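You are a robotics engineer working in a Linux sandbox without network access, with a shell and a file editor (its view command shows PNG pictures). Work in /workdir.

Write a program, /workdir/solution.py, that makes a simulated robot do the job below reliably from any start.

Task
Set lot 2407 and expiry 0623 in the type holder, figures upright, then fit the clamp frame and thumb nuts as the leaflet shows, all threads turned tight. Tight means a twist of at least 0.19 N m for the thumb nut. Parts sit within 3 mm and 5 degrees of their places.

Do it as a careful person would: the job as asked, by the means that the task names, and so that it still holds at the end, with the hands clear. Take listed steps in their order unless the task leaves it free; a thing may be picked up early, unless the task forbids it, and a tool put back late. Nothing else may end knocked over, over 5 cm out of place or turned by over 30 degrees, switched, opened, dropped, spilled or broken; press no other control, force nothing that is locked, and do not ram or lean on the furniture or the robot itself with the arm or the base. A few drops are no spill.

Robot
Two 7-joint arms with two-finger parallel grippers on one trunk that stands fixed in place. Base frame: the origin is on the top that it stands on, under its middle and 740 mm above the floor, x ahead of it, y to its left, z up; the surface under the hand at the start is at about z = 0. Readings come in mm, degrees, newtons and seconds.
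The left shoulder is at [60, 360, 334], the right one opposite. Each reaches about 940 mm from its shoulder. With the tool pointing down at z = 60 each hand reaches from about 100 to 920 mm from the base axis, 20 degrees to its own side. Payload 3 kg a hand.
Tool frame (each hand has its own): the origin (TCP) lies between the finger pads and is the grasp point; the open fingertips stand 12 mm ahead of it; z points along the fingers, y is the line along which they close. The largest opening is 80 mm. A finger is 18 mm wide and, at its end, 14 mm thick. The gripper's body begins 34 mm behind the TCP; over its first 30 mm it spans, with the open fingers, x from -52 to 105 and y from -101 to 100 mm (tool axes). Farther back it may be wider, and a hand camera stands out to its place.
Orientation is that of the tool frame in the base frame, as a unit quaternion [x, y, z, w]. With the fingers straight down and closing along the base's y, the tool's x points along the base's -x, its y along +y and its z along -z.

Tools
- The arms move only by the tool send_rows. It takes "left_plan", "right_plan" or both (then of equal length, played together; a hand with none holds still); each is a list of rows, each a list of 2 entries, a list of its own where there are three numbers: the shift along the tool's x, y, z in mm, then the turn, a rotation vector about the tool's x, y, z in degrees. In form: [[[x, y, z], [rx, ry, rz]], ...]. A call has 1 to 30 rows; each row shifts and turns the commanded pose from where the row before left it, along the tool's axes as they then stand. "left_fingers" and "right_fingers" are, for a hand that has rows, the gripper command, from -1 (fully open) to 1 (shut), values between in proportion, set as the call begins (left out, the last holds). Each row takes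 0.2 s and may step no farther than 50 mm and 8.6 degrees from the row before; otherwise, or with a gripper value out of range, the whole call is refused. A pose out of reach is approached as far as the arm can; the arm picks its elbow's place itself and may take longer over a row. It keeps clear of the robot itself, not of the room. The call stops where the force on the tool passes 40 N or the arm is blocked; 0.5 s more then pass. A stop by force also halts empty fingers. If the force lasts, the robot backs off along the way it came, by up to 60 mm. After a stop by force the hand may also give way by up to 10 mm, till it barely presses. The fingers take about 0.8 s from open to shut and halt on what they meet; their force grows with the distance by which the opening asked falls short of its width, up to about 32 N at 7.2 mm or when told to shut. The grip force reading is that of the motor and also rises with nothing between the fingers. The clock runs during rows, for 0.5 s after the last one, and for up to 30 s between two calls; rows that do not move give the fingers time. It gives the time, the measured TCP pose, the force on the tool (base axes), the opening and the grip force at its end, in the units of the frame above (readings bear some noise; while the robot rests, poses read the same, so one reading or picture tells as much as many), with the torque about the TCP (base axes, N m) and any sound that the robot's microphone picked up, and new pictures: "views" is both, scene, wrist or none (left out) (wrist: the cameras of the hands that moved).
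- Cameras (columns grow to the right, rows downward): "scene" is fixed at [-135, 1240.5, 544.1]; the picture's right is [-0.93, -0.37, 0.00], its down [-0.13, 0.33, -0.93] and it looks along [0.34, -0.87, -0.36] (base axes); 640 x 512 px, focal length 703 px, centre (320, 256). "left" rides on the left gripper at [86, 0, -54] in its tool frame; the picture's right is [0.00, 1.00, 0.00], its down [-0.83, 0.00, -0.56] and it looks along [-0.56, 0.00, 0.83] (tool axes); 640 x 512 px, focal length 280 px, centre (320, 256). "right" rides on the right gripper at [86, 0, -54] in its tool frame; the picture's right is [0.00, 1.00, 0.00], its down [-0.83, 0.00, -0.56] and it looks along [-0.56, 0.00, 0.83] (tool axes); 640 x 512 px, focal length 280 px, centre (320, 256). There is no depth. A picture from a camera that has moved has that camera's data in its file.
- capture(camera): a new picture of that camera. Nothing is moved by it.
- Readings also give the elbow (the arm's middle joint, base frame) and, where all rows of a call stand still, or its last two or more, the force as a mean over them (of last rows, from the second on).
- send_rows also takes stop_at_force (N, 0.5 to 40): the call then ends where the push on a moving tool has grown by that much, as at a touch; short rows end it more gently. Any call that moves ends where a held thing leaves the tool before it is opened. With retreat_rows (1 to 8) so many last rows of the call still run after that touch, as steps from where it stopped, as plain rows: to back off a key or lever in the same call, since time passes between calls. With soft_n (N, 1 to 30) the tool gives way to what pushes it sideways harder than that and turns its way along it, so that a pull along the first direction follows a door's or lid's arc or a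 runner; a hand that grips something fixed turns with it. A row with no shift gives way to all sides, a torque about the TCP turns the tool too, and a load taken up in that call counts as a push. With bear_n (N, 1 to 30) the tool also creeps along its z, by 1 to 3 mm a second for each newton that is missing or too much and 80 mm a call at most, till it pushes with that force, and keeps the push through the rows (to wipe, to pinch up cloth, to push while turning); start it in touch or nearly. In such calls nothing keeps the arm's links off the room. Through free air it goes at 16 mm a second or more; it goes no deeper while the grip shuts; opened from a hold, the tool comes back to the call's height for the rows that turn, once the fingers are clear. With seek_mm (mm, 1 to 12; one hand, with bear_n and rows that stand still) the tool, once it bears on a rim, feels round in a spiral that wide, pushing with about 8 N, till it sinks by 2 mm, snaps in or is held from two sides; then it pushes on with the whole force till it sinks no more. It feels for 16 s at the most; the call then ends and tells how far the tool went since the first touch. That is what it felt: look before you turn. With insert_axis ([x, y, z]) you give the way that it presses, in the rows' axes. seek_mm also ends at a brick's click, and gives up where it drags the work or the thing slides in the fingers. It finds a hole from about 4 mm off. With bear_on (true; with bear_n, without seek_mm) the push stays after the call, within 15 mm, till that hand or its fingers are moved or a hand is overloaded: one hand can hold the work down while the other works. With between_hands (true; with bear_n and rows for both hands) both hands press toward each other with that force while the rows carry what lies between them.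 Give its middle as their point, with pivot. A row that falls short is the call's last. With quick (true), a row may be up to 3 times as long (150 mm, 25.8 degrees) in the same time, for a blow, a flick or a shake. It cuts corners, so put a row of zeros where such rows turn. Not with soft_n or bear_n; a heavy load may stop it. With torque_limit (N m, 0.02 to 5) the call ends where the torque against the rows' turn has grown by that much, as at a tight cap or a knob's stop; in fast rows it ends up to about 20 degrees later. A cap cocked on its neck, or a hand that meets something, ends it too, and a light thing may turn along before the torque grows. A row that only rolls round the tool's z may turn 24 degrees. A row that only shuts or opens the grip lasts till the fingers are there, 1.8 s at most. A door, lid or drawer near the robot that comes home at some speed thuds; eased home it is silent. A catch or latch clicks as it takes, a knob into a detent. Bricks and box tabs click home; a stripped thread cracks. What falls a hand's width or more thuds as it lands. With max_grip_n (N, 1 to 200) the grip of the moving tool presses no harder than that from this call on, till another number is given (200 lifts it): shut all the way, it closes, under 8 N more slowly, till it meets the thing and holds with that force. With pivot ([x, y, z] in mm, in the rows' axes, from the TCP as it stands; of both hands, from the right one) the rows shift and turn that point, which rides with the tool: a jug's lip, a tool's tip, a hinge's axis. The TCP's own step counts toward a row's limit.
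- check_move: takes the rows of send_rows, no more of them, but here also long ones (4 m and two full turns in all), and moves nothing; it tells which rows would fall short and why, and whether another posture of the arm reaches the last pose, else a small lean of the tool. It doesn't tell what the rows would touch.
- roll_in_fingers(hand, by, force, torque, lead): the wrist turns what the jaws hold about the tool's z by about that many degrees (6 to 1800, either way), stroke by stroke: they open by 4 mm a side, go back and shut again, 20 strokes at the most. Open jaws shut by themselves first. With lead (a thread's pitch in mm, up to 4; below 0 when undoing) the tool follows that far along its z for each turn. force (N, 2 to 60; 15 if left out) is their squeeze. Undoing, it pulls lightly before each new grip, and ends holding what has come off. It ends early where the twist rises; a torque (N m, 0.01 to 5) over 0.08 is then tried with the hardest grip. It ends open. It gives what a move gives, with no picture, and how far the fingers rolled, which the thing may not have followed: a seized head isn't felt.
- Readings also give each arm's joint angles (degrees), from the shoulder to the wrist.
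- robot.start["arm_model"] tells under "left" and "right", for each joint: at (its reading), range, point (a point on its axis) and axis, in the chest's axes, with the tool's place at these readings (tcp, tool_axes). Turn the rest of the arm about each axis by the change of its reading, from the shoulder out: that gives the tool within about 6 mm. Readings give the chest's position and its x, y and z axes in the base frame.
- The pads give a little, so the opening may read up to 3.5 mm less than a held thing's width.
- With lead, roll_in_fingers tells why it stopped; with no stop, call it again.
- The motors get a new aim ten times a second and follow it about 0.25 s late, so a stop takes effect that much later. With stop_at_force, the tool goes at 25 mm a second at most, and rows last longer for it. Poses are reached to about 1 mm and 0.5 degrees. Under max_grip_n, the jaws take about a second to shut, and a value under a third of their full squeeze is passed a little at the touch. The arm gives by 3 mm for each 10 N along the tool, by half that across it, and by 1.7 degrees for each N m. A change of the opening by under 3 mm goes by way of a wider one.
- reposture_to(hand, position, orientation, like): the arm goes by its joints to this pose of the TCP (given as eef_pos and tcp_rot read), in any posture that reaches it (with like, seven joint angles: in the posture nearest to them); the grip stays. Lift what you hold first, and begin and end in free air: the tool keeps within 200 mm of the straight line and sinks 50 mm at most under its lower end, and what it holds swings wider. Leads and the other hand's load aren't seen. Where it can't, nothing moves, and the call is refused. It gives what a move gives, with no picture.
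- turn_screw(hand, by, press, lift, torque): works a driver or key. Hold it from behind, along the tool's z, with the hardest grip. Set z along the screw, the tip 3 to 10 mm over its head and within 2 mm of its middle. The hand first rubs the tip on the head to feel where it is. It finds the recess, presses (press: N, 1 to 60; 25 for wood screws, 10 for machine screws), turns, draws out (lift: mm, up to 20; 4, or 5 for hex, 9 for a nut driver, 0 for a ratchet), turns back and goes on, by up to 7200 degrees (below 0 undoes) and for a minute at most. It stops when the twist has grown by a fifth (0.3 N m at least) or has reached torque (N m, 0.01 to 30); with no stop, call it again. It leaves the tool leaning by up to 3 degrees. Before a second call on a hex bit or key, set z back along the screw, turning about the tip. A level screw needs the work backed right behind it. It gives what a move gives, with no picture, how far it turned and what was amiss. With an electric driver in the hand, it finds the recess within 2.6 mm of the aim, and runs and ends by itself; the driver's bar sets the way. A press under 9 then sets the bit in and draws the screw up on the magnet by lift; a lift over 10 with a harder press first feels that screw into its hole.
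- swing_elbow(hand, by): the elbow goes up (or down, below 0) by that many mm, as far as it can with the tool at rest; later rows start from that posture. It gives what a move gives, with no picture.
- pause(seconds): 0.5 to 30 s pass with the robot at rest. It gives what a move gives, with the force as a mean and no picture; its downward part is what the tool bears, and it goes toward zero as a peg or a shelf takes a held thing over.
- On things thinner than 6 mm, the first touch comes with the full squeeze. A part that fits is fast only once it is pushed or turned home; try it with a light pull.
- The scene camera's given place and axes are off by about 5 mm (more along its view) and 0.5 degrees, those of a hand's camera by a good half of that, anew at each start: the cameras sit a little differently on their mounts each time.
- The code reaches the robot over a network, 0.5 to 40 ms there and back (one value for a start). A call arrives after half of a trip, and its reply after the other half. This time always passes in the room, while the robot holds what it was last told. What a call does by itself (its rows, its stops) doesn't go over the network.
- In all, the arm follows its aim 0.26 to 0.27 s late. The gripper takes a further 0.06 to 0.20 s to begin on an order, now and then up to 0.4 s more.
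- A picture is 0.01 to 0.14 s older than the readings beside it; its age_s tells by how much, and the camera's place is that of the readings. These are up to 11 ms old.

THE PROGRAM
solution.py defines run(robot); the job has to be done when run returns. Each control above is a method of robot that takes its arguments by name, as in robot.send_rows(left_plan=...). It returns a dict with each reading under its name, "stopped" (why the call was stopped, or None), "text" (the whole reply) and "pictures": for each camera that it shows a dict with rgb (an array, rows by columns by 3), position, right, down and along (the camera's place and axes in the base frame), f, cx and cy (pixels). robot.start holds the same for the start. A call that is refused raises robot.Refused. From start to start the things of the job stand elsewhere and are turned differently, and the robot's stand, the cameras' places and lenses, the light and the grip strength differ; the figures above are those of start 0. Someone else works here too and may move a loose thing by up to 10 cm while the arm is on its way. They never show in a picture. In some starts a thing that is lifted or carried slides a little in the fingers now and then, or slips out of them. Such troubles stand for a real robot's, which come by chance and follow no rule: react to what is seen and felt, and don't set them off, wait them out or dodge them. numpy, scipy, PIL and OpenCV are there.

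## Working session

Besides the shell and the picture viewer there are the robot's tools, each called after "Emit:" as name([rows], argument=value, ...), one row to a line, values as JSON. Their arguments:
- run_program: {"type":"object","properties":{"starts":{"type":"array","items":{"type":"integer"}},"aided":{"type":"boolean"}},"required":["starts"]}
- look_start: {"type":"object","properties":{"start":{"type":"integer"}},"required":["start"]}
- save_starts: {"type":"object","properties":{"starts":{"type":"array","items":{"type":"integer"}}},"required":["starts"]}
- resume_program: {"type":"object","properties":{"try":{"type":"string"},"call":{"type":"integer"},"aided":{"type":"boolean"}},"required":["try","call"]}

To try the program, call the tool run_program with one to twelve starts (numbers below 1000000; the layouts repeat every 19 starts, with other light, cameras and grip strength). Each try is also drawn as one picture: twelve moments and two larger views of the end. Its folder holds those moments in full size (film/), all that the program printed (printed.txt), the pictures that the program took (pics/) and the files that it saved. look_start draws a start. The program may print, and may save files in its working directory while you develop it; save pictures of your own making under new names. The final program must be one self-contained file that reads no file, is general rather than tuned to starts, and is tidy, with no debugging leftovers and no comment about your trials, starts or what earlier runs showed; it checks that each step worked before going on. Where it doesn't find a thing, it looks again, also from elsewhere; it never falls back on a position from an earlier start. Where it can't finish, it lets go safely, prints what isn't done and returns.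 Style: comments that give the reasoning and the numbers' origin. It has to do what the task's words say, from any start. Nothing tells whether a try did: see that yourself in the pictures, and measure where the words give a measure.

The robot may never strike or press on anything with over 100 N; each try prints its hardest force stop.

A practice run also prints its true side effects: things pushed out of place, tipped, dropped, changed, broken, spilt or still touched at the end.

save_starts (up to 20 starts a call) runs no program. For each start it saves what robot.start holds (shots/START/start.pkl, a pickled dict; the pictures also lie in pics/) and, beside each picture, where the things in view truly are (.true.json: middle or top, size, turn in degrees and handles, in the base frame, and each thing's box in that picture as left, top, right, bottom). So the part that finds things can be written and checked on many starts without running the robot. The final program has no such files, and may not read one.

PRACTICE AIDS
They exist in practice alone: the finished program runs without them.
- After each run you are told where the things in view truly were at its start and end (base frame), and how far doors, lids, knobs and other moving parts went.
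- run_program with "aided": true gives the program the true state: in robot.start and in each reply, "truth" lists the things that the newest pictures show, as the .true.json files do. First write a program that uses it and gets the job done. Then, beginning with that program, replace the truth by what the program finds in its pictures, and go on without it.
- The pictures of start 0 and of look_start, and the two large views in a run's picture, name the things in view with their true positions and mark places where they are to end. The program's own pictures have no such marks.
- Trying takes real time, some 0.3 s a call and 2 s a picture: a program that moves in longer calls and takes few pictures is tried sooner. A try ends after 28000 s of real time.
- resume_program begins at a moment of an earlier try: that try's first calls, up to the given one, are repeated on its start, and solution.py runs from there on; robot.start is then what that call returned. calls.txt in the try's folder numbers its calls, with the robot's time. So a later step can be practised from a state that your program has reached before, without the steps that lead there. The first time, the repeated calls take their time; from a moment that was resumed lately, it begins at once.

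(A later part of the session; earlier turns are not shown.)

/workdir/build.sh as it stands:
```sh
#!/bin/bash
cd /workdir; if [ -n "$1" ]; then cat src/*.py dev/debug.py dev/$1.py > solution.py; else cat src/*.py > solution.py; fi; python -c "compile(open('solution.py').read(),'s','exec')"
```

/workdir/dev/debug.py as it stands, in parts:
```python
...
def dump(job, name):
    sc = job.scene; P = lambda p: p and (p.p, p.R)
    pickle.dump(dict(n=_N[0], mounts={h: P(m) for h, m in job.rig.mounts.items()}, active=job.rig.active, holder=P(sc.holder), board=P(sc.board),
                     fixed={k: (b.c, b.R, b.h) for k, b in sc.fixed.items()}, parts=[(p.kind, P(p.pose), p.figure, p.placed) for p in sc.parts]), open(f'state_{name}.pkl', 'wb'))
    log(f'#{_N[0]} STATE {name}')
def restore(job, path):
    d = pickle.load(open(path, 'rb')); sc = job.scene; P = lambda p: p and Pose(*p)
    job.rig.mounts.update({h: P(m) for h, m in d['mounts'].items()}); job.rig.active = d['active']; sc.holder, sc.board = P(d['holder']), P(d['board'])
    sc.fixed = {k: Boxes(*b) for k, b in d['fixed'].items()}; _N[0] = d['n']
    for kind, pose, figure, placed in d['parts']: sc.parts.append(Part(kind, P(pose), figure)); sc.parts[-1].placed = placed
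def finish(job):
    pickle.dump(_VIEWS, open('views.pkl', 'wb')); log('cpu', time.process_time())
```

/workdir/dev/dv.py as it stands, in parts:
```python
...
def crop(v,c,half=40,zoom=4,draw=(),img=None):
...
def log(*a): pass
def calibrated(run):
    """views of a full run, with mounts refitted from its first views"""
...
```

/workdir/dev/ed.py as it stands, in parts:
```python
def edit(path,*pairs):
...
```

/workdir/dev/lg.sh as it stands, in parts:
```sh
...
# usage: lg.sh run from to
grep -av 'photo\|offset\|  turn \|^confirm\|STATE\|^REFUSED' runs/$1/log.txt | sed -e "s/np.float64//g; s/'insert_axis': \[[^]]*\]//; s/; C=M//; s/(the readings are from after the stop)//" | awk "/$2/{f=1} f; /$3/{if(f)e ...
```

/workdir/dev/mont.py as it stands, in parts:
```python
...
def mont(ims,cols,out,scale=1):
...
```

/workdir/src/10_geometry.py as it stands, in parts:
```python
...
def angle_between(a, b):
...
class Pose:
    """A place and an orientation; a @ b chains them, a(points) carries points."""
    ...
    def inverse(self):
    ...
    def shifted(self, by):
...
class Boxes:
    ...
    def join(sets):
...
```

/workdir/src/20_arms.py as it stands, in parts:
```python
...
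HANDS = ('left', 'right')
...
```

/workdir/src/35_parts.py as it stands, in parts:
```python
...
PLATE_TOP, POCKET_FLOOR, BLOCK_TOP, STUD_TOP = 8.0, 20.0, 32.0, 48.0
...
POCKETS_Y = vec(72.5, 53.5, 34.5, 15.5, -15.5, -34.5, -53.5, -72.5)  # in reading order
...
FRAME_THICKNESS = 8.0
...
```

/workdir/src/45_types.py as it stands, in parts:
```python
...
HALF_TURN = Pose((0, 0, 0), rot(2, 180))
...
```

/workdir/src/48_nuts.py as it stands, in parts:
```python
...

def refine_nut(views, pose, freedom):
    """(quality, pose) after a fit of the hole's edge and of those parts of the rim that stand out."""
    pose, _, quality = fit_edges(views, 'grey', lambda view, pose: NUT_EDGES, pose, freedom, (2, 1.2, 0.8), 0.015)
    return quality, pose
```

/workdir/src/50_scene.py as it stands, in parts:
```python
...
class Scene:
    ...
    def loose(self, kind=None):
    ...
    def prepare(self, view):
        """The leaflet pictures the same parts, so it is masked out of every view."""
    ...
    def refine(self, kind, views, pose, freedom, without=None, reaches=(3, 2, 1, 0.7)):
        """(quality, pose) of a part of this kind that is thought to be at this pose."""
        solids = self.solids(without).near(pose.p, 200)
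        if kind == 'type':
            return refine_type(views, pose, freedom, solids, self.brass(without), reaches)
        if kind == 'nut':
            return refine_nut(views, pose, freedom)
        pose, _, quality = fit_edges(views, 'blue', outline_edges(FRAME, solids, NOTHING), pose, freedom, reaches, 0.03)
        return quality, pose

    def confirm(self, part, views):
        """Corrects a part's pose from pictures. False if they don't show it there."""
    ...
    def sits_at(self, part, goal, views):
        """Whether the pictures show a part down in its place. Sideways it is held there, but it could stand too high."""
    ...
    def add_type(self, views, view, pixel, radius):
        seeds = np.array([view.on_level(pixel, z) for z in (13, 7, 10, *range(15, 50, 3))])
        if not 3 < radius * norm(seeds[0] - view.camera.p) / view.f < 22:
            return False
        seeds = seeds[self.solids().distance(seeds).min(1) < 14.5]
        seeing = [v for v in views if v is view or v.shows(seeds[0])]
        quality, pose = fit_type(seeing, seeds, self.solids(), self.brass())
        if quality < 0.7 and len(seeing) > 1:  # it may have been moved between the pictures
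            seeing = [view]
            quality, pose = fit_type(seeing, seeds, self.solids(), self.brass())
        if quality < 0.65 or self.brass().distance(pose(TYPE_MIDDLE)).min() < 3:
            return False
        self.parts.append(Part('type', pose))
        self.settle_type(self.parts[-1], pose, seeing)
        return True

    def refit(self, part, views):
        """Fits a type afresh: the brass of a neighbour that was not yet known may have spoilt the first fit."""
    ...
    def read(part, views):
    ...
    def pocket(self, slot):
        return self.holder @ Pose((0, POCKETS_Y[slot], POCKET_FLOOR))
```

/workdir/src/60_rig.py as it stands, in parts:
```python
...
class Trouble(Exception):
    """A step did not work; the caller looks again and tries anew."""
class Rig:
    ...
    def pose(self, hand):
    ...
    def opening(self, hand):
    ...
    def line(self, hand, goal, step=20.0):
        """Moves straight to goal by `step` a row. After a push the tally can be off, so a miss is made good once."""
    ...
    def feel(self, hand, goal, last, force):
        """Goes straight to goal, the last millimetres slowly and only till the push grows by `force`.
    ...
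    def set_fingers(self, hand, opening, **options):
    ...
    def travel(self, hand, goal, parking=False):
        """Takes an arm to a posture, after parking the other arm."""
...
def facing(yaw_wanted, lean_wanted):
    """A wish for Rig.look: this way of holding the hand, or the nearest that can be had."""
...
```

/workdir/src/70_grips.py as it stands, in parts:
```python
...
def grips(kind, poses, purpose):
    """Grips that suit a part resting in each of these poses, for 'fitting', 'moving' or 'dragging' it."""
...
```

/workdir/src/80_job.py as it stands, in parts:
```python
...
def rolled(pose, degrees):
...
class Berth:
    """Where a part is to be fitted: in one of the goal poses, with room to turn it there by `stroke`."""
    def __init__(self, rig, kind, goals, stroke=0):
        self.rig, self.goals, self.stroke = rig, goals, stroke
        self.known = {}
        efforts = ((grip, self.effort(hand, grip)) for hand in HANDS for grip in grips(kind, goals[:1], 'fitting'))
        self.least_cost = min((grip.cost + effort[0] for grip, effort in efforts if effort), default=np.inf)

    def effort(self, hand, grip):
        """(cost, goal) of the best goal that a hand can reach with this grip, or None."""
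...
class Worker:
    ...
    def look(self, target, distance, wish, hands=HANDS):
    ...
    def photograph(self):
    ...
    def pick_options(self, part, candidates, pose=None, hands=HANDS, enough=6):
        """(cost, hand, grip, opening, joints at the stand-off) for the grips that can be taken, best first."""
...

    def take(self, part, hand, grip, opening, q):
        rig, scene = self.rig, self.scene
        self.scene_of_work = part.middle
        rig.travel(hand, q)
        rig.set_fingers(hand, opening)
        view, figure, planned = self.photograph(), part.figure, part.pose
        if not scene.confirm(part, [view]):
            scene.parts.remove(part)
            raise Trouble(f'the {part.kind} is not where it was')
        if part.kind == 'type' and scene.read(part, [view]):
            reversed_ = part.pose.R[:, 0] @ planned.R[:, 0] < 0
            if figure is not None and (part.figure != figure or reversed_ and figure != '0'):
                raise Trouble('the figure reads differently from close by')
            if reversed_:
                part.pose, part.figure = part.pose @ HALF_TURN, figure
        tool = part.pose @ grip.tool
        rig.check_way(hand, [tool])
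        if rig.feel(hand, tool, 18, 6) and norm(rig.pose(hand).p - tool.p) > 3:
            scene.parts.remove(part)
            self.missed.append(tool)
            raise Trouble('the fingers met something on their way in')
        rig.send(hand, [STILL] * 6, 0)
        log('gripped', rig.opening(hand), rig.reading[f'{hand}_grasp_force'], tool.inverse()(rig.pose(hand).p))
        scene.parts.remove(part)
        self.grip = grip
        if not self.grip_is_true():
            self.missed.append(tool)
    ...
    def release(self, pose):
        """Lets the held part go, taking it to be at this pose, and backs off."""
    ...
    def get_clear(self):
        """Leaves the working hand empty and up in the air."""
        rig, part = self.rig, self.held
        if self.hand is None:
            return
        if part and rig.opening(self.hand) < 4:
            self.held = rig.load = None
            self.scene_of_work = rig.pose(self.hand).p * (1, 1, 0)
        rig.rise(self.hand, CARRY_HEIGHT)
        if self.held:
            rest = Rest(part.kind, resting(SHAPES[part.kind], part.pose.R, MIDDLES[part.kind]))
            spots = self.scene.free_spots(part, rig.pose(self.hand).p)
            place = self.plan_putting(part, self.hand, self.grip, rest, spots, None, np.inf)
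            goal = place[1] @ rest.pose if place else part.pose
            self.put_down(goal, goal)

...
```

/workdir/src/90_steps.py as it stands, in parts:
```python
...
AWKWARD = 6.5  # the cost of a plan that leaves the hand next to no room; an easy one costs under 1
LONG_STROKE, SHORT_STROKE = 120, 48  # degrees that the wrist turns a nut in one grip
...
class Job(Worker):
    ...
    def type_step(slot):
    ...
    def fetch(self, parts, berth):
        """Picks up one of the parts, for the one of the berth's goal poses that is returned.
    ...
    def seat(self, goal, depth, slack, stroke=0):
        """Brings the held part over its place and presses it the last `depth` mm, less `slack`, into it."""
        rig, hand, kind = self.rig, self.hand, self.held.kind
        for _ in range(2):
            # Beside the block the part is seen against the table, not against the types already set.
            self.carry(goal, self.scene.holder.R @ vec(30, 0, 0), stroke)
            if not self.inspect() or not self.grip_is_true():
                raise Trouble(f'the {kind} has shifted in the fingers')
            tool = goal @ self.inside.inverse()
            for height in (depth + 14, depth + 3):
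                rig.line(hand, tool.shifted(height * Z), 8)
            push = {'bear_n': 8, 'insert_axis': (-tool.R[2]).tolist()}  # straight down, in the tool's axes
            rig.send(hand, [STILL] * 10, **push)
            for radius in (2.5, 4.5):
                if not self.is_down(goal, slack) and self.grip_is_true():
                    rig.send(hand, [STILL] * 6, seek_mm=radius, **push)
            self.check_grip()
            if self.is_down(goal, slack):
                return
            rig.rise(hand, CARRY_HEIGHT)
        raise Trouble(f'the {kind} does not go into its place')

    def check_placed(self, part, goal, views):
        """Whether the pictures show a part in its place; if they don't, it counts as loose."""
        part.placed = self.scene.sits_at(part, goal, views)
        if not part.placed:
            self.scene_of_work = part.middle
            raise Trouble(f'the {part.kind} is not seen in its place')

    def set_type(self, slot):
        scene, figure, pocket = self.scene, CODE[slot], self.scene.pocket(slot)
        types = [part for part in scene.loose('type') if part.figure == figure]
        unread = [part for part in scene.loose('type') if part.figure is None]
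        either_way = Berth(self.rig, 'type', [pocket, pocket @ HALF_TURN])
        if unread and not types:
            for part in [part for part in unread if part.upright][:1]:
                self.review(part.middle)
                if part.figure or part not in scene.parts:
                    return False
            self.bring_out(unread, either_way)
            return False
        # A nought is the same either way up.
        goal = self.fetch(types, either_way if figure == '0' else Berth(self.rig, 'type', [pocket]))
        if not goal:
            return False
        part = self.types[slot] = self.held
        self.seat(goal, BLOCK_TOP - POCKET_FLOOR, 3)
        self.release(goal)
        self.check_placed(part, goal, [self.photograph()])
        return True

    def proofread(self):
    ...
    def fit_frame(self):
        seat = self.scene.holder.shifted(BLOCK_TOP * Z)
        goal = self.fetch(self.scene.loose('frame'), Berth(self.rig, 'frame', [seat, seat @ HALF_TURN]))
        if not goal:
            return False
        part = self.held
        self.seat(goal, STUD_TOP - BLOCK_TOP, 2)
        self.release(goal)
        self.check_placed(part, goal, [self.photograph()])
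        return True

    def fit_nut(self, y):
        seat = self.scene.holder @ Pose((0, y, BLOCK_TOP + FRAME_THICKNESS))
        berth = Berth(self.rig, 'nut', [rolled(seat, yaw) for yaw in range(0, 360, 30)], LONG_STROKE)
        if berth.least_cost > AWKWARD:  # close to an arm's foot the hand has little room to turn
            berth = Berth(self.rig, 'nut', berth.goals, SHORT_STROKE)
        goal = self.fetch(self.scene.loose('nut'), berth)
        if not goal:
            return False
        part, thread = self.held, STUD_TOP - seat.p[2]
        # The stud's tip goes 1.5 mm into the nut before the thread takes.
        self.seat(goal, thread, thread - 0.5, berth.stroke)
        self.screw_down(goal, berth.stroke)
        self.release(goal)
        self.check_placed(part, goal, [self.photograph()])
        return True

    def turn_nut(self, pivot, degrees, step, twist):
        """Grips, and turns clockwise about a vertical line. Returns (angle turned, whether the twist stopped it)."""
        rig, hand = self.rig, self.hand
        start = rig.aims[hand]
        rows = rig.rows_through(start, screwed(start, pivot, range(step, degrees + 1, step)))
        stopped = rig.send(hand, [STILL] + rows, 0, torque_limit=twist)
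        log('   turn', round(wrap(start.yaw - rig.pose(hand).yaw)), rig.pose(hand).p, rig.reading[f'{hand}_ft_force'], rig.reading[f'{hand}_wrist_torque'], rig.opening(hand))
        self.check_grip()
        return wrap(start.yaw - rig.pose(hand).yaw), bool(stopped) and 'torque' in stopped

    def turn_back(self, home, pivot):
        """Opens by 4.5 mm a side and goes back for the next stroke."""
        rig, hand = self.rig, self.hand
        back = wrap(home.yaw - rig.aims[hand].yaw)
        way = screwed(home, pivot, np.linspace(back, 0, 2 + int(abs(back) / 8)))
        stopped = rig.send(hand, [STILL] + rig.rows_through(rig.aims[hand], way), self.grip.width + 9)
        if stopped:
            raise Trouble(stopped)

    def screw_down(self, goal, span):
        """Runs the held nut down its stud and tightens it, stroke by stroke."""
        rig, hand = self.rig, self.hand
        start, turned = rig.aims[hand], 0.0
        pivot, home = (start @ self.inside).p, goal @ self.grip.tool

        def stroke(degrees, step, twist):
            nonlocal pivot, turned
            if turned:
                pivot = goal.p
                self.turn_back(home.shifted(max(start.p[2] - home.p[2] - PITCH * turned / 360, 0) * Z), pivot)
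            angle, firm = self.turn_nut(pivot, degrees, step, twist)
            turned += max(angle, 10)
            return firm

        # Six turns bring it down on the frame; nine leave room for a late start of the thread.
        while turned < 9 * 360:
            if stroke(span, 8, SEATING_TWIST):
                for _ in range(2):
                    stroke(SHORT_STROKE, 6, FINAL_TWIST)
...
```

View /workdir/runs/030_start69/film.png

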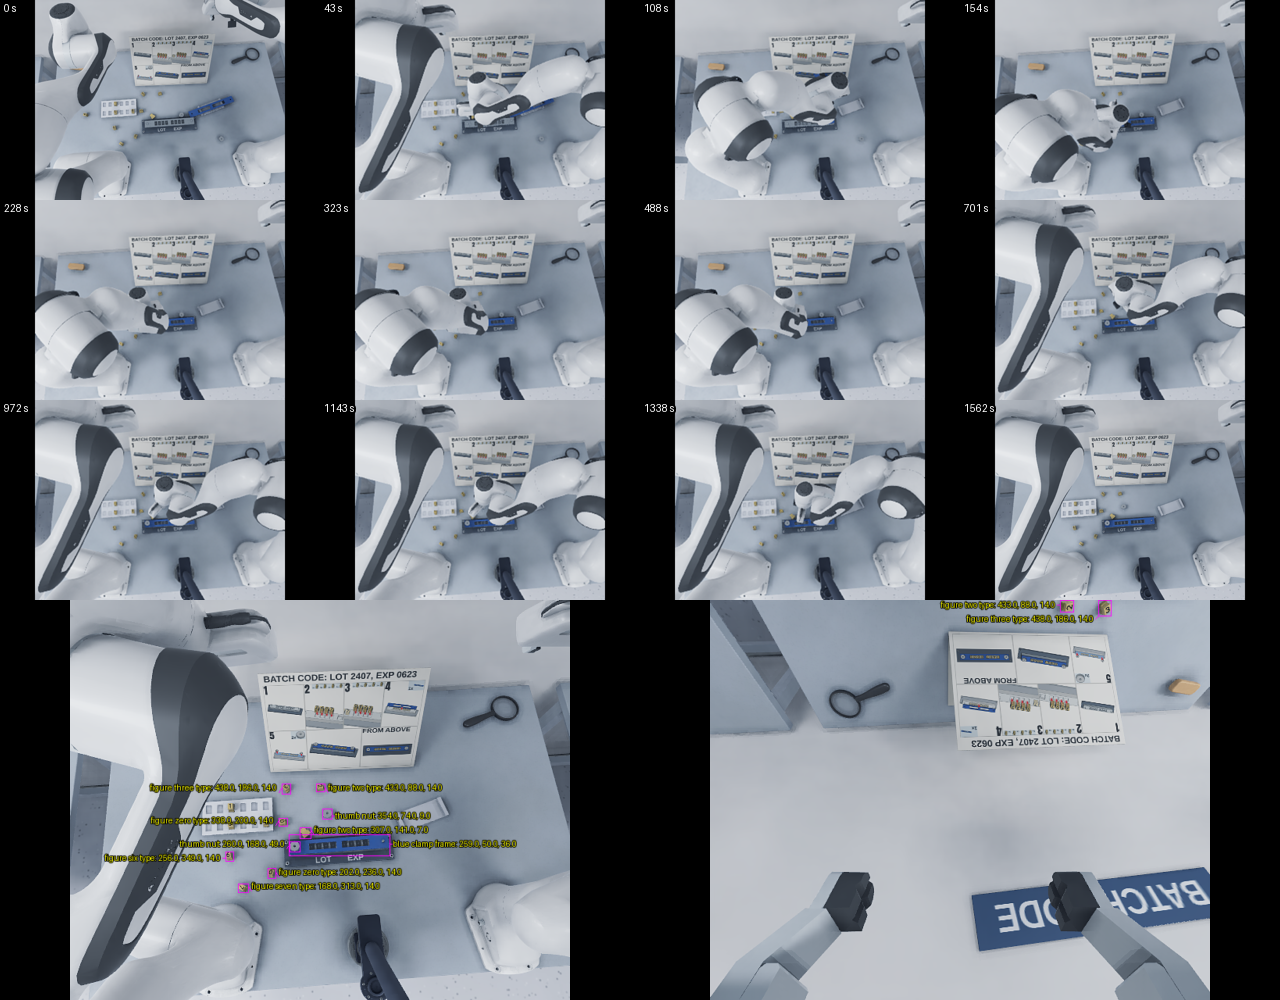

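```bash
cd /workdir && for d in runs/01[4-9]_* runs/02[0-6]_*; do [ -f $d/log.txt ] || continue; n=$(grep -ac '^gripped' $d/log.txt); echo "$d grips=$n $(grep -a -n 'left the tool\|slipped' $d/log.txt | grep -a TROUBLE | wc -l) :: $(awk '/^==/{s=$0} /^gripped/{g++} /TROUBLE.*(left the tool|slipped)/{printf "[%s g%d] ", s, g}' $d/log.txt)"; done | cut -c1-220
```

```text
runs/014_start1 grips=2 0 :: 
runs/015_start1 grips=2 0 :: 
runs/016_start1 grips=2 0 :: 
runs/017_start1 grips=2 0 :: 
runs/018_start0 grips=4 1 :: [== figure 2 in pocket 1 g3] 
runs/018_start1 grips=3 1 :: [== figure 2 in pocket 1 g3] 
runs/018_start13 grips=2 0 :: 
runs/018_start2 grips=2 0 :: 
runs/019_start0 grips=4 0 :: 
runs/019_start1 grips=14 0 :: 
runs/019_start13 grips=3 0 :: 
runs/019_start2 grips=17 0 :: 
runs/020_start1 grips=0 0 :: 
runs/021_start1 grips=0 0 :: 
runs/022_start22 grips=0 0 :: 
runs/022_start25 grips=0 0 :: 
runs/022_start29 grips=0 0 :: 
runs/022_start30 grips=0 0 :: 
runs/022_start31 grips=0 0 :: 
runs/022_start34 grips=0 0 :: 
runs/022_start36 grips=0 0 :: 
runs/022_start37 grips=0 0 :: 
runs/023_start38 grips=11 0 :: 
runs/023_start44 grips=19 0 :: 
runs/023_start48 grips=15 0 :: 
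runs/023_start49 grips=14 0 :: 
runs/023_start50 grips=18 1 :: [== figure 2 in pocket 7 g13] 
runs/023_start51 grips=24 5 :: [== figure 0 in pocket 5 g6] [== figure 0 in pocket 5 g11] [== figure 0 in pocket 5 g13] [== figure 6 in pocket 6 g17] [== figure 2 in pocket 7 g19] 
runs/023_start53 grips=14 0 :: 
runs/023_start55 grips=15 2 :: [== figure 2 in pocket 1 g1] [== figure 7 in pocket 4 g6] 
runs/025_start57 grips=23 0 :: 
runs/025_start58 grips=12 0 :: 
runs/025_start59 grips=21 0 :: 
runs/025_start60 grips=17 0 :: 
runs/025_start63 grips=31 1 :: [== figure 6 in pocket 6 g9] 
runs/025_start69 grips=32 0 :: 
runs/026_start57 grips=12 0 :: 
runs/026_start59 grips=13 0 :: 
runs/026_start61 grips=11 0 :: 
runs/026_start62 grips=11 0 :: 
runs/026_start63 grips=19 0 :: 
runs/026_start69 grips=15 0 :: 
```

```bash
cd /workdir && for d in 023_start50 023_start51 023_start55 025_start63 018_start0 018_start1; do echo "--- $d"; grep -av 'photo\|offset\|^confirm\|STATE' runs/$d/log.txt | grep -a -B4 'TROUBLE.*\(left the tool\|slipped\)' | sed -e "s/np.float64//g; s/'orientation': \[[^]]*\]//; s/'like': \[[^]]*\]//" | cut -c1-200; done; echo; for d in runs/02[3-6]_*; do echo "$d $(grep -a '^in hand' $d/log.txt | python3 -c "
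import sys,re
o=[]
for l in sys.stdin:
    m=re.findall(r'\[([^\]]*)\]',l)
    try:
        v=[float(x) for x in (m[1] if len(m)>2 or (len(m)==2 and len(m[0].split())==2) else m[0]).split()]
        s=sum(x*x for x in v)**.5
        o.append('%.0f'%s)
    except Exception as e: o.append('?')
print(' '.join(o))")"; done
```

```text
--- 023_start50
== figure 2 in pocket 7
fit plans 1.0 right [355. 120.  13.] lean 0
gripped 15.4 35.0 [-0.64 -0.23  0.  ]
#346 t778.2 reposture_to {'hand': 'right', 'position': [289.9356911162527, -5.2873289547062114, 97.50661399867067], , } p [295.9   5.   98.4] F [ 0.1  0.3 -0.8] T [ 0.02  0.01 -0.01] gap 0.1 | stopped
TROUBLE stopped (right hand): the held thing left the tool; the commanded pose is now the measured one
--- 023_start51
== figure 0 in pocket 5
move plan type None [169.17 190.11  10.45] [-0.64  0.74 -0.21] ((1.9), 'right', 14.0, array([295., -60.,   0.]), [2, 2], 102)
gripped 13.9 26.8 [-0.48 -0.7  -0.2 ]
#152 t433.4 send_rows {} p [168.  192.2  73.5] F [-0.2 -1.2  0.2] T [ 0.   -0.02  0.02] gap 0.0 | head pan, tilt: [2.0, 67.4] stopped in row 7 (right hand): the held thing left the tool; C=M
TROUBLE stopped in row 7 (right hand): the held thing left the tool; the commanded pose is now the measured one
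--
fit plans
move plan type 0 [296.31 -63.1   10.45] [-0.2   0.96 -0.21] ((7.1), 'right', 14.0, array([ 190., -225.,    0.]), [22, 60], 20)
gripped 13.8 26.8 [-0.88 -0.6  -0.12]
#253 t701.0 send_rows {} p [293.4 -53.6  74. ] F [ 0.3  0.3 -0.3] T [ 0.01 -0.01  0.03] gap 0.0 | head pan, tilt: [2.0, 67.4] stops so far: 2, the hardest at 40 N stopped in row 7 (right hand): the he
TROUBLE stopped in row 7 (right hand): the held thing left the tool; the commanded pose is now the measured one
--
#272 t751.7 send_rows {'stop_at_force': 3} p [ 189.6 -224.1   26.6] F [0.6 0.2 0.5] T [ 0.04 -0.02  0.01] gap 13.7 | head pan, tilt: [2.0, 67.4] stops so far: 2, the hardest at 40 N stopped in row 9 (
== figure 0 in pocket 5
fit plans 1.6 left [ 194. -226.   13.] lean 0
gripped 15.5 26.9 [0.06 0.21 0.3 ]
TROUBLE the type has slipped
--
LOOSE type 2 [ 324. -111.   13.] [-0.  0.  1.]; type 3 [323. 120.  13.] [-0. -0.  1.]; nut None [301.  10.  12.] [-0. -0.  1.]; nut None [  69. -110.   12.] [0. 0. 1.]; frame None [ 331. -305.   18.] 
== figure 6 in pocket 6
fit plans 0.7 left [431. 360.  13.] lean 0
gripped 15.5 27.2 [-1.19  0.04  0.  ]
TROUBLE the type has slipped
--
== figure 2 in pocket 7
fit plans 0.8 left [ 324. -111.   13.] lean 0
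gripped 15.6 27.0 [ 0.33  0.65 -0.4 ]
#385 t995.1 reposture_to {'hand': 'left', 'position': [240.12269889561668, -54.81710674274912, 97.89592542953966], , } p [247.9 -59.8  98.9] F [-1.   0.1  0.2] T [0.02 0.   0.02] gap 0.0 | head pan, t
TROUBLE stopped (left hand): the held thing left the tool; the commanded pose is now the measured one
--- 023_start55
  nut None [404.03 -82.99  12.  ] [ 0. -0.  1.]
== figure 2 in pocket 1
fit plans 0.8 left [350. -56.  13.] lean 0 1.6 right [195. 190.  13.] lean 0
gripped 15.6 35.6 [-0.23  0.1  -1.7 ]
TROUBLE the type has slipped
--
== figure 7 in pocket 4
fit plans 1.3 left [539. 293.  13.] lean 0
gripped 15.6 36.0 [-0.73  0.59  0.9 ]
#124 t293.9 reposture_to {'hand': 'left', 'position': [290.0363497625742, -34.82100629578457, 96.59658449000239], , } p [428.6  92.3 181.2] F [ 0.4  0.1 -0.3] T [-0.04  0.02  0.  ] gap 0.4 | heard: th
TROUBLE stopped (left hand): the held thing left the tool; the commanded pose is now the measured one
--- 025_start63
sits type 0 0.97 [-0.2   0.07  0.14] [-0.1  -0.12 -0.01] 0.2
== figure 6 in pocket 6
move plan type None [221.67  16.86   6.9 ] [-0.51 -0.86 -0.  ] ((4.7), 'left', 16.0, array([265., 135.,   0.]), [30, 60], 0)
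gripped 15.3 19.9 [ 0.1  -0.04  0.06]
TROUBLE the type has slipped
--- 018_start0
move plan type None [395.93 198.55   6.9 ] [ 0.59  0.81 -0.  ] ((1.4), 'right', 16.0, array([342. , 210. ,   6.9]), [0, 0])
gripped 15.6 32.0 [-0.85  0.23  1.  ]
in hand [(0.95), (0.96)] [ 1.89 -0.07 -3.19] [-0.01 -3.74  0.05] 15.6
#134 t338.2 send_rows {} p [366.8 210.2  34.5] F [-1.6  0.1 -0.6] T [-0.01  0.01  0.  ] gap 0.2 | stopped in row 3 (right hand): the held thing left the tool; C=M
TROUBLE stopped in row 3 (right hand): the held thing left the tool; the commanded pose is now the measured one
--- 018_start1
== figure 2 in pocket 1
move plan type None [392.27 -30.22   6.9 ] [-0.8  0.6  0. ] ((6.8), 'left', 16.0, array([400.  , -42.3 ,   1.31]), [18, 60])
gripped 15.3 37.7 [-0.32 -0.67  0.9 ]
#118 t268.2 reposture_to {'hand': 'left', 'position': [330.8330487499849, 111.44225184628843, 135.9179155245282], , } p [324.7  83.5 141.2] F [-0.1 -0.1  0. ] T [-0.01 -0.01  0.  ] gap 0.0 | stopped (
TROUBLE stopped (left hand): the held thing left the tool; the commanded pose is now the measured one

runs/023_start38 2 2 2 3 2 2 1 1 1 2
runs/023_start44 2 1 0 2 1 0 0 2 1 1 2 2 2 1 1 3 0 1
runs/023_start48 3 2 0 1 3 0 2 1 1 1 1 0 0 0 1
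runs/023_start49 1 3 2 2 0 2 1 2 1 1 1 0 1 1
runs/023_start50 1 2 1 2 2 1 1 1 1 1 1 3 1 1 1 0
runs/023_start51 1 0 1 3 0 1 0 2 0 2 0 2 0 8 1 1 1 0 1 1
runs/023_start53 1 0 1 1 2 1 0 1 2 1 2 0 0 0
runs/023_start55 0 2 0 2 1 3 2 1 3 0 0 0 2
runs/024_start44 
runs/025_start57 3 4 1
runs/025_start58 1 2 1 1 1 1 2 1 1 0 0 0
runs/025_start59 1
runs/025_start60 1 1 1 1 1 0 1 1 1 1 0 1 1 0 0 0 1
runs/025_start63 0 2 2 0 2 1 0 0 2
runs/025_start69 1 0 1 0 1 1 1 2 1 2 2
runs/026_start57 3 3 1 2 4 1 1 1 0 0 0
runs/026_start59 0 2 3 2 1 1 1 6 1 2 1 0 0
runs/026_start61 1 0 1 2 1 1 1 1 0 1 0
runs/026_start62 1 1 1 2 2 2 1 2 4 0 1 0
runs/026_start63 0 2 2 0 2 2 2 2 1 2 3 1 3 4 1 0 1 0
runs/026_start69 2 0 0 0 1 0 1 1 0 1 1 0 1 3 1grep: runs/024_start44/log.txt: No such file or directory
```

```bash
cd /workdir && for d in 026_start57 026_start61 026_start62; do echo "--- $d"; grep -av 'photo\|^confirm\|STATE' runs/$d/log.txt | grep -a -B5 -A3 'passed its limit' | sed -e "s/np.float64//g; s/'insert_axis': \[[^]]*\]//" | cut -c1-330; done; head -12 runs/030_start63/calls.txt; tail -3 runs/030_start63/calls.txt; grep -a '^#' runs/030_start63/log.txt | tail -1
```

```text
--- 026_start57
== figure 3 in pocket 8
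fit plans 1.6 left [454. 389.  13.] lean 0
gripped 15.4 24.0 [-0.37  0.46  0.9 ]
in hand [0.87 0.87] [-1.19 -0.05  0.76] 15.4
   offset [-0.34  0.65  7.65]
#191 t436.8 send_rows {'seek_mm': 2.5, 'bear_n': 8, } p [259.9  77.7  44.7] F [ 0.9  0.3 -1.1] T [-0.02 -0.05 -0.02] gap 15.4 | the left tool went since the first touch: [0.1, 0.3, 0.2] stops so far: 1, the hardest at 40 N stopped in row 6 (left hand): the force on the tool passed its limit at 40 N (the readings are from after t
   offset [ 0.04  0.75 -0.67]
   offset [ 0.04  0.75 -0.67]
sits type 3 0.91 [-0.1   0.   -0.54] [-0.01 -0.08 -0.01] 0.6
--- 026_start61
   offset [-0.09  0.42  6.56]
   turn 120 [260.6  67.1  60.5] [1.3, -1.9, 3.9] [0.04, 0.12, 0.01] 24.6
   turn 120 [260.1  68.3  57.1] [1.7, -2.5, -5.2] [0.02, -0.04, -0.02] 25.5
   turn 120 [260.   68.1  58.6] [3.3, -5.7, -1.7] [-0.01, 0.01, 0.01] 25.5
   turn 120 [260.2  67.7  59.1] [1.6, -4.4, 0.0] [0.07, 0.02, 0.0] 24.9
#224 t475.3 send_rows {'torque_limit': 0.15, 'left_fingers': 1.0} p [260.2  67.9  58.5] F [ 0.  -0.5 -0.6] T [-0.01  0.01  0.03] gap 25.3 | stops so far: 1, the hardest at 40 N stopped in row 1 (left hand): the force on the tool passed its limit at 40 N (the readings are from after the stop); C=M
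   turn 0 [260.2  67.9  58.5] [0.0, -0.5, -0.6] [-0.01, 0.01, 0.03] 25.3
   turn 120 [259.6  68.4  57.8] [1.5, 1.5, -5.5] [-0.02, 0.1, 0.02] 25.4
   turn 120 [259.9  67.7  58.5] [-0.6, 1.2, 1.7] [0.01, -0.03, -0.01] 25.4
--- 026_start62
== figure 7 in pocket 4
fit plans 0.3 right [407. -19.  13.] lean 0
gripped 15.4 22.6 [ 0.   -0.43  0.8 ]
in hand [0.96 0.96] [-1.87 -0.11  1.49] 15.4
   offset [ 0.19 -0.56 10.5 ]
#106 t231.9 send_rows {'seek_mm': 2.5, 'bear_n': 8, } p [259.7  15.3  44.8] F [-0.2 -0.6  0.6] T [ 0.01  0.03 -0.04] gap 15.4 | the right tool went since the first touch: [-0.4, 2.3, -12.0] stops so far: 1, the hardest at 40 N stopped in row 6 (right hand): the force on the tool passed its limit at 40 N (the readings are from af
   offset [-0.17  1.96 -1.36]
   offset [-0.17  1.96 -1.36]
sits type 7 0.93 [-0.33 -0.   -0.4 ] [ 0.   -0.25 -0.02] 0.5
1 1.2 s send_rows
2 2.1 s send_rows
3 4.6 s reposture_to
4 6.4 s reposture_to
5 8.1 s reposture_to
6 9.1 s send_rows
7 10.5 s reposture_to
8 11.8 s reposture_to
9 12.7 s send_rows
10 14.0 s reposture_to
11 14.9 s send_rows
12 16.5 s reposture_to
264 704.5 s send_rows
265 705.5 s send_rows
266 707.9 s reposture_to
#254 photo 52 left t705.5
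```

```bash
cd /workdir && cat > /tmp/e1.py <<'EOF'
import sys; sys.path.insert(0,'/workdir/dev')
from ed import edit
edit('80_job.py',
 ("""        efforts = ((grip, self.effort(hand, grip)) for hand in HANDS for grip in grips(kind, goals[:1], 'fitting'))
        self.least_cost = min((grip.cost + effort[0] for grip, effort in efforts if effort), default=np.inf)
""", """        efforts = ((hand, grip, self.effort(hand, grip)) for hand in HANDS for grip in grips(kind, goals[:1], 'fitting'))
        self.ways = sorted(((grip.cost + e[0], hand, grip, e[1]) for hand, grip, e in efforts if e), key=lambda way: way[0])
        self.least_cost = self.ways[0][0] if self.ways else np.inf
"""),
 (("    def take(self, part, hand, grip, opening, q):", "        if part.kind == 'type' and scene.read(part, [view]):"),
 """    def take(self, part, hand, grip, opening, q):
        self.scene_of_work = part.middle
        self.rig.travel(hand, q)
        self.rig.set_fingers(hand, opening)
        if not part.placed:  # a nut on its stud cannot have strayed
            self.take_aim(part)
        self.close_on(part, grip, opening)

    def take_aim(self, part):
        \"\"\"A last look from close by: someone may have moved the part meanwhile.\"\"\"
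        scene, view, figure, planned = self.scene, self.photograph(), part.figure, part.pose
        if not scene.confirm(part, [view]):
            scene.parts.remove(part)
            raise Trouble(f'the {part.kind} is not where it was')
"""),
 ("""                part.pose, part.figure = part.pose @ HALF_TURN, figure
        tool = part.pose @ grip.tool
""", """                part.pose, part.figure = part.pose @ HALF_TURN, figure

    def close_on(self, part, grip, opening):
        rig, scene, hand, tool = self.rig, self.scene, self.hand, part.pose @ grip.tool
"""),
 ("""        if part and rig.opening(self.hand) < 4:
""", """        if part and part.placed:  # a nut on its thread must not be pulled
            self.release(part.pose)
        elif part and rig.opening(self.hand) < 4:
"""),
)
edit('90_steps.py',
 ("""            for height in (depth + 14, depth + 3):
                rig.line(hand, tool.shifted(height * Z), 8)
""", """            rig.line(hand, tool.shifted((depth + 22) * Z), 8)
            if rig.feel(hand, tool.shifted((depth + 3) * Z), 19, 6):
                self.scene_of_work = goal.p
                raise Trouble(f'something is in the way of the {kind}')
"""),
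 (("    def check_placed(self", "    def set_type"), """    def is_in_place(self, part, goal):
        \"\"\"Whether a picture shows a part in its place: one from where the hand is, or else from another side.\"\"\"
        self.scene_of_work = part.middle
        if self.scene.sits_at(part, goal, [self.photograph()]):
            return True
        return any(self.scene.sits_at(part, goal, [self.scene.prepare(view)])
                   for yaw in (0, 180) for view in self.look(part.middle, 140, facing(yaw, 10)))

    def fit(self, goal, depth, slack):
        \"\"\"Puts the held type or frame into its place.\"\"\"
        part = self.held
        self.seat(goal, depth, slack)
        self.release(goal)
        part.placed = self.is_in_place(part, goal)
        if not part.placed:
            raise Trouble(f'the {part.kind} is not seen in its place')

"""),
 ("""        part = self.types[slot] = self.held
        self.seat(goal, BLOCK_TOP - POCKET_FLOOR, 3)
        self.release(goal)
        self.check_placed(part, goal, [self.photograph()])
""", """        self.types[slot] = self.held
        self.fit(goal, BLOCK_TOP - POCKET_FLOOR, 3)
"""),
 ("""        part = self.held
        self.seat(goal, STUD_TOP - BLOCK_TOP, 2)
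        self.release(goal)
        self.check_placed(part, goal, [self.photograph()])
""", """        self.fit(goal, STUD_TOP - BLOCK_TOP, 2)
"""),
 (("    def fit_nut(self, y):", "    def turn_nut"), """    def fit_nut(self, y):
        seat = self.scene.nut_seat(y)
        berth = Berth(self.rig, 'nut', [rolled(seat, yaw) for yaw in range(0, 360, 30)], LONG_STROKE)
        if berth.least_cost > AWKWARD:  # close to an arm's foot the hand has little room to turn
            berth = Berth(self.rig, 'nut', berth.goals, SHORT_STROKE)
        nut = self.scene.nut_on(y)
        if nut:
            self.take_again(nut, berth)
        else:
            goal = self.fetch(self.scene.loose('nut'), berth)
            if not goal:
                return False
            # The stud's tip goes 1.5 mm into the nut before the thread takes.
            nut, thread = self.held, STUD_TOP - seat.p[2]
            self.seat(goal, thread, thread - 0.5, berth.stroke)
            nut.pose, nut.placed = goal, True
        if not self.screw_down(nut.pose, berth.stroke):
            # If it comes off at a light pull, the thread has not taken, and it is put on afresh.
            nut.placed = self.rig.feel(self.hand, self.rig.aims[self.hand].shifted(10 * Z), 10, 4)
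            raise Trouble('the nut does not come tight')
        self.release(nut.pose)
        if not self.is_in_place(nut, nut.pose):
            raise Trouble('the nut is not seen down on the frame')
        return True

    def take_again(self, nut, berth):
        \"\"\"Grips a nut that is already on its stud. The pads are long enough for any height on the thread.\"\"\"
        for _, hand, grip, nut.pose in berth.ways:
            for option in self.pick_options(nut, [grip], hands=(hand,)):
                return self.take(nut, *option[1:])
        self.rig.shunned.clear()
        self.missed.clear()
        raise Trouble('neither hand reaches the nut')

"""),
 ('''        """Runs the held nut down its stud and tightens it, stroke by stroke."""''',
  '''        """Runs the held nut down its stud and tightens it, stroke by stroke. Returns whether it came tight."""'''),
 ("""                    return
        self.release(goal)
        raise Trouble('the nut does not come tight')
""", """                    return True
        return False
"""),
)
edit('50_scene.py',
 ("""        return self.holder @ Pose((0, POCKETS_Y[slot], POCKET_FLOOR))
""", """        return self.holder @ Pose((0, POCKETS_Y[slot], POCKET_FLOOR))

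    def nut_seat(self, y):
        return self.holder @ Pose((0, y, BLOCK_TOP + FRAME_THICKNESS))

    def nut_on(self, y):
        return next((part for part in self.parts if part.kind == 'nut' and part.placed
                     and norm(part.pose.p - self.nut_seat(y).p) < 10), None)
"""),
 ("return refine_nut(views, pose, freedom)", "return refine_nut(views, pose, freedom, reaches)"),
)
edit('48_nuts.py',
 ("def refine_nut(views, pose, freedom):", "def refine_nut(views, pose, freedom, reaches=(2, 1.2, 0.8)):"),
 ("freedom, (2, 1.2, 0.8), 0.015)", "freedom, reaches, 0.015)"))
edit('/workdir/dev/debug.py',
 ("pickle.dump(dict(n=_N[0],", "pickle.dump(dict(n=_N[0], t=job.rig.reading['t'], done=set(job.done), searches=job.searches, types={k: sc.parts.index(p) for k, p in job.types.items() if p in sc.parts},"),
 ("sc.parts[-1].placed = placed\n", "sc.parts[-1].placed = placed\n    job.done = d.get('done', set()); job.searches = d.get('searches', 0); job.types = {k: sc.parts[i] for k, i in d.get('types', {}).items()}\n"),
 ("log(f'#{_N[0]} STATE {name}')", "log(f'#{_N[0]} STATE {name} t{job.rig.reading[\"t\"]}')"))
edit('/workdir/dev/full.py',
 ("    try:\n", """    def dumping(name, tag):
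        step, seen = job.steps[name], []
        def wrapped():
            if not seen: seen.append(1); dump(job, tag)
            return step()
        job.steps[name] = wrapped
    for name, tag in ((job.type_step(4), 'half'), ('the clamp frame', 'frame'), ('the thumb nut at the LOT end', 'nut1'), ('the thumb nut at the EXP end', 'nut2')): dumping(name, tag)
    try:
"""))
EOF
python /tmp/e1.py && cat > /tmp/n1.py <<'EOF'
import sys; sys.path.insert(0,'/workdir/dev')
from dv import *
import re
ims=[]
for run in ('029_start63','030_start69','026_start59'):
    V,H,n=calibrated(run); text=open(f'/workdir/runs/{run}/log.txt').read()
    for m in re.finditer(r'photo (\d+) \w+ t\S+\nin hand \[(.*?)\].*? (\S+)\n',text):
        q=[float(x) for x in m[2].split()]
        if 24<float(m[3])<27 and max(q)<0.4 and len(ims)<8:
            v=V[int(m[1])]; t=[t for t in v.truth if t['name']=='thumb nut' and norm(np.array(t['centre'])-v.tool.p)<30]
            print(run,m[1],q,[ (v.tool.inverse()(np.array(a['centre'],float)),a['tilt']) for a in t], round(angle_between(v.tool.R[:,2],-Z)))
            ims.append(crop(v,v.tool.p,80,2))
mont(ims,4,'/tmp/m.png') if 0 else cv2.imwrite('/tmp/m.png',np.vstack([np.hstack((ims+[ims[0]*0]*8)[i:i+4]) for i in (0,4)])[...,::-1])
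EOF
python /tmp/n1.py; cat dev/mont.py
```

```text
029_start63 82 [0.26, 0.26] [(array([ 0.86, -0.31, 10.33]), 1)] 15
029_start63 83 [0.0, 0.0] [(array([ 0.79, -0.3 , 10.56]), 1)] 15
030_start69 45 [0.23, 0.23, 0.2] [(array([-0.1 , -0.41,  3.3 ]), 1)] 0
030_start69 51 [0.15, 0.15, 0.17] [(array([ 0.06, -0.31,  3.4 ]), 0)] 0
030_start69 57 [0.07, 0.07, 0.07] [(array([-0.79, -0.57,  3.7 ]), 0)] 0
030_start69 63 [0.17, 0.17, 0.2] [(array([ 1.34, -0.33,  3.5 ]), 0)] 0
030_start69 75 [0.1, 0.1, 0.2] [(array([0.36, 0.23, 4.1 ]), 0)] 0
030_start69 81 [0.28, 0.28, 0.25] [(array([-0.86,  0.42,  3.7 ]), 0)] 0
import pickle,numpy as np,sys
from PIL import Image
def mont(ims,cols,out,scale=1):
    h,w=ims[0].shape[:2]
    M=np.zeros((h*((len(ims)+cols-1)//cols),w*cols,3),np.uint8)
    for i,m in enumerate(ims): M[h*(i//cols):h*(i//cols)+m.shape[0],w*(i%cols):w*(i%cols)+m.shape[1]]=m if m.ndim==3 else m[...,None]
    im=Image.fromarray(M)
    if scale!=1: im=im.resize((int(im.width*scale),int(im.height*scale)),Image.LANCZOS)
    im.save(out)
if __name__=='__main__':
    mont([pickle.load(open(f'{n}.pkl','rb'))['rgb'] for n in sys.argv[3:]],int(sys.argv[2]),sys.argv[1])
```

View /tmp/m.png

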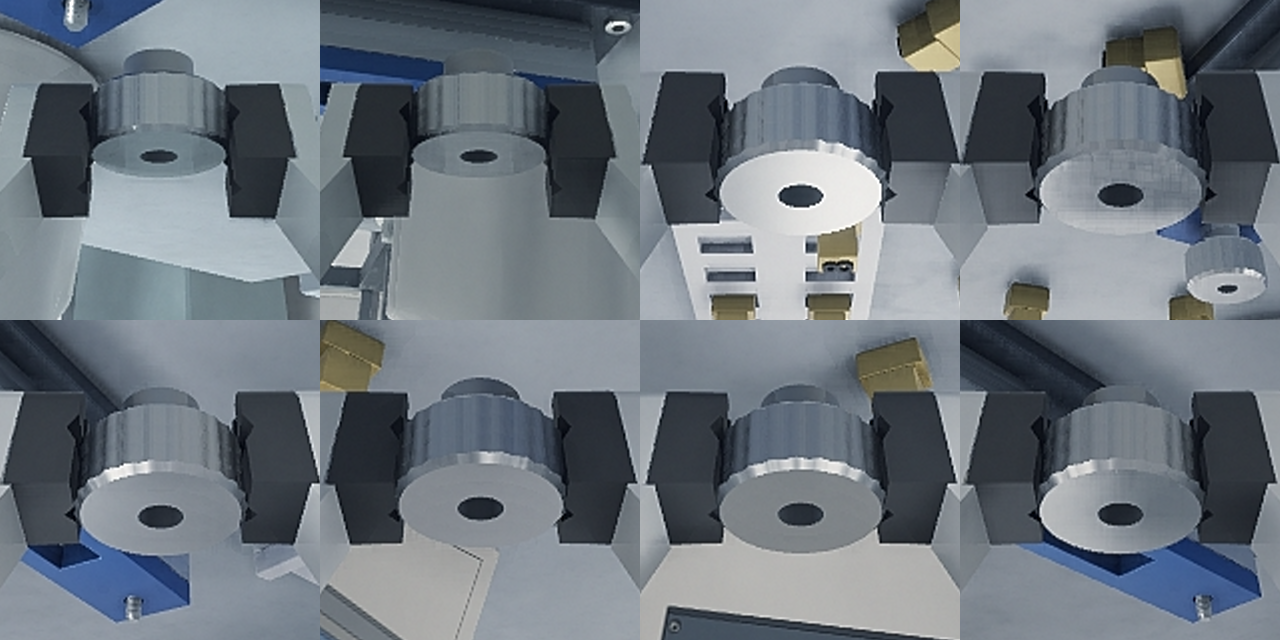

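```bash
cd /workdir && ./build.sh full
```

```text
(no output)
```

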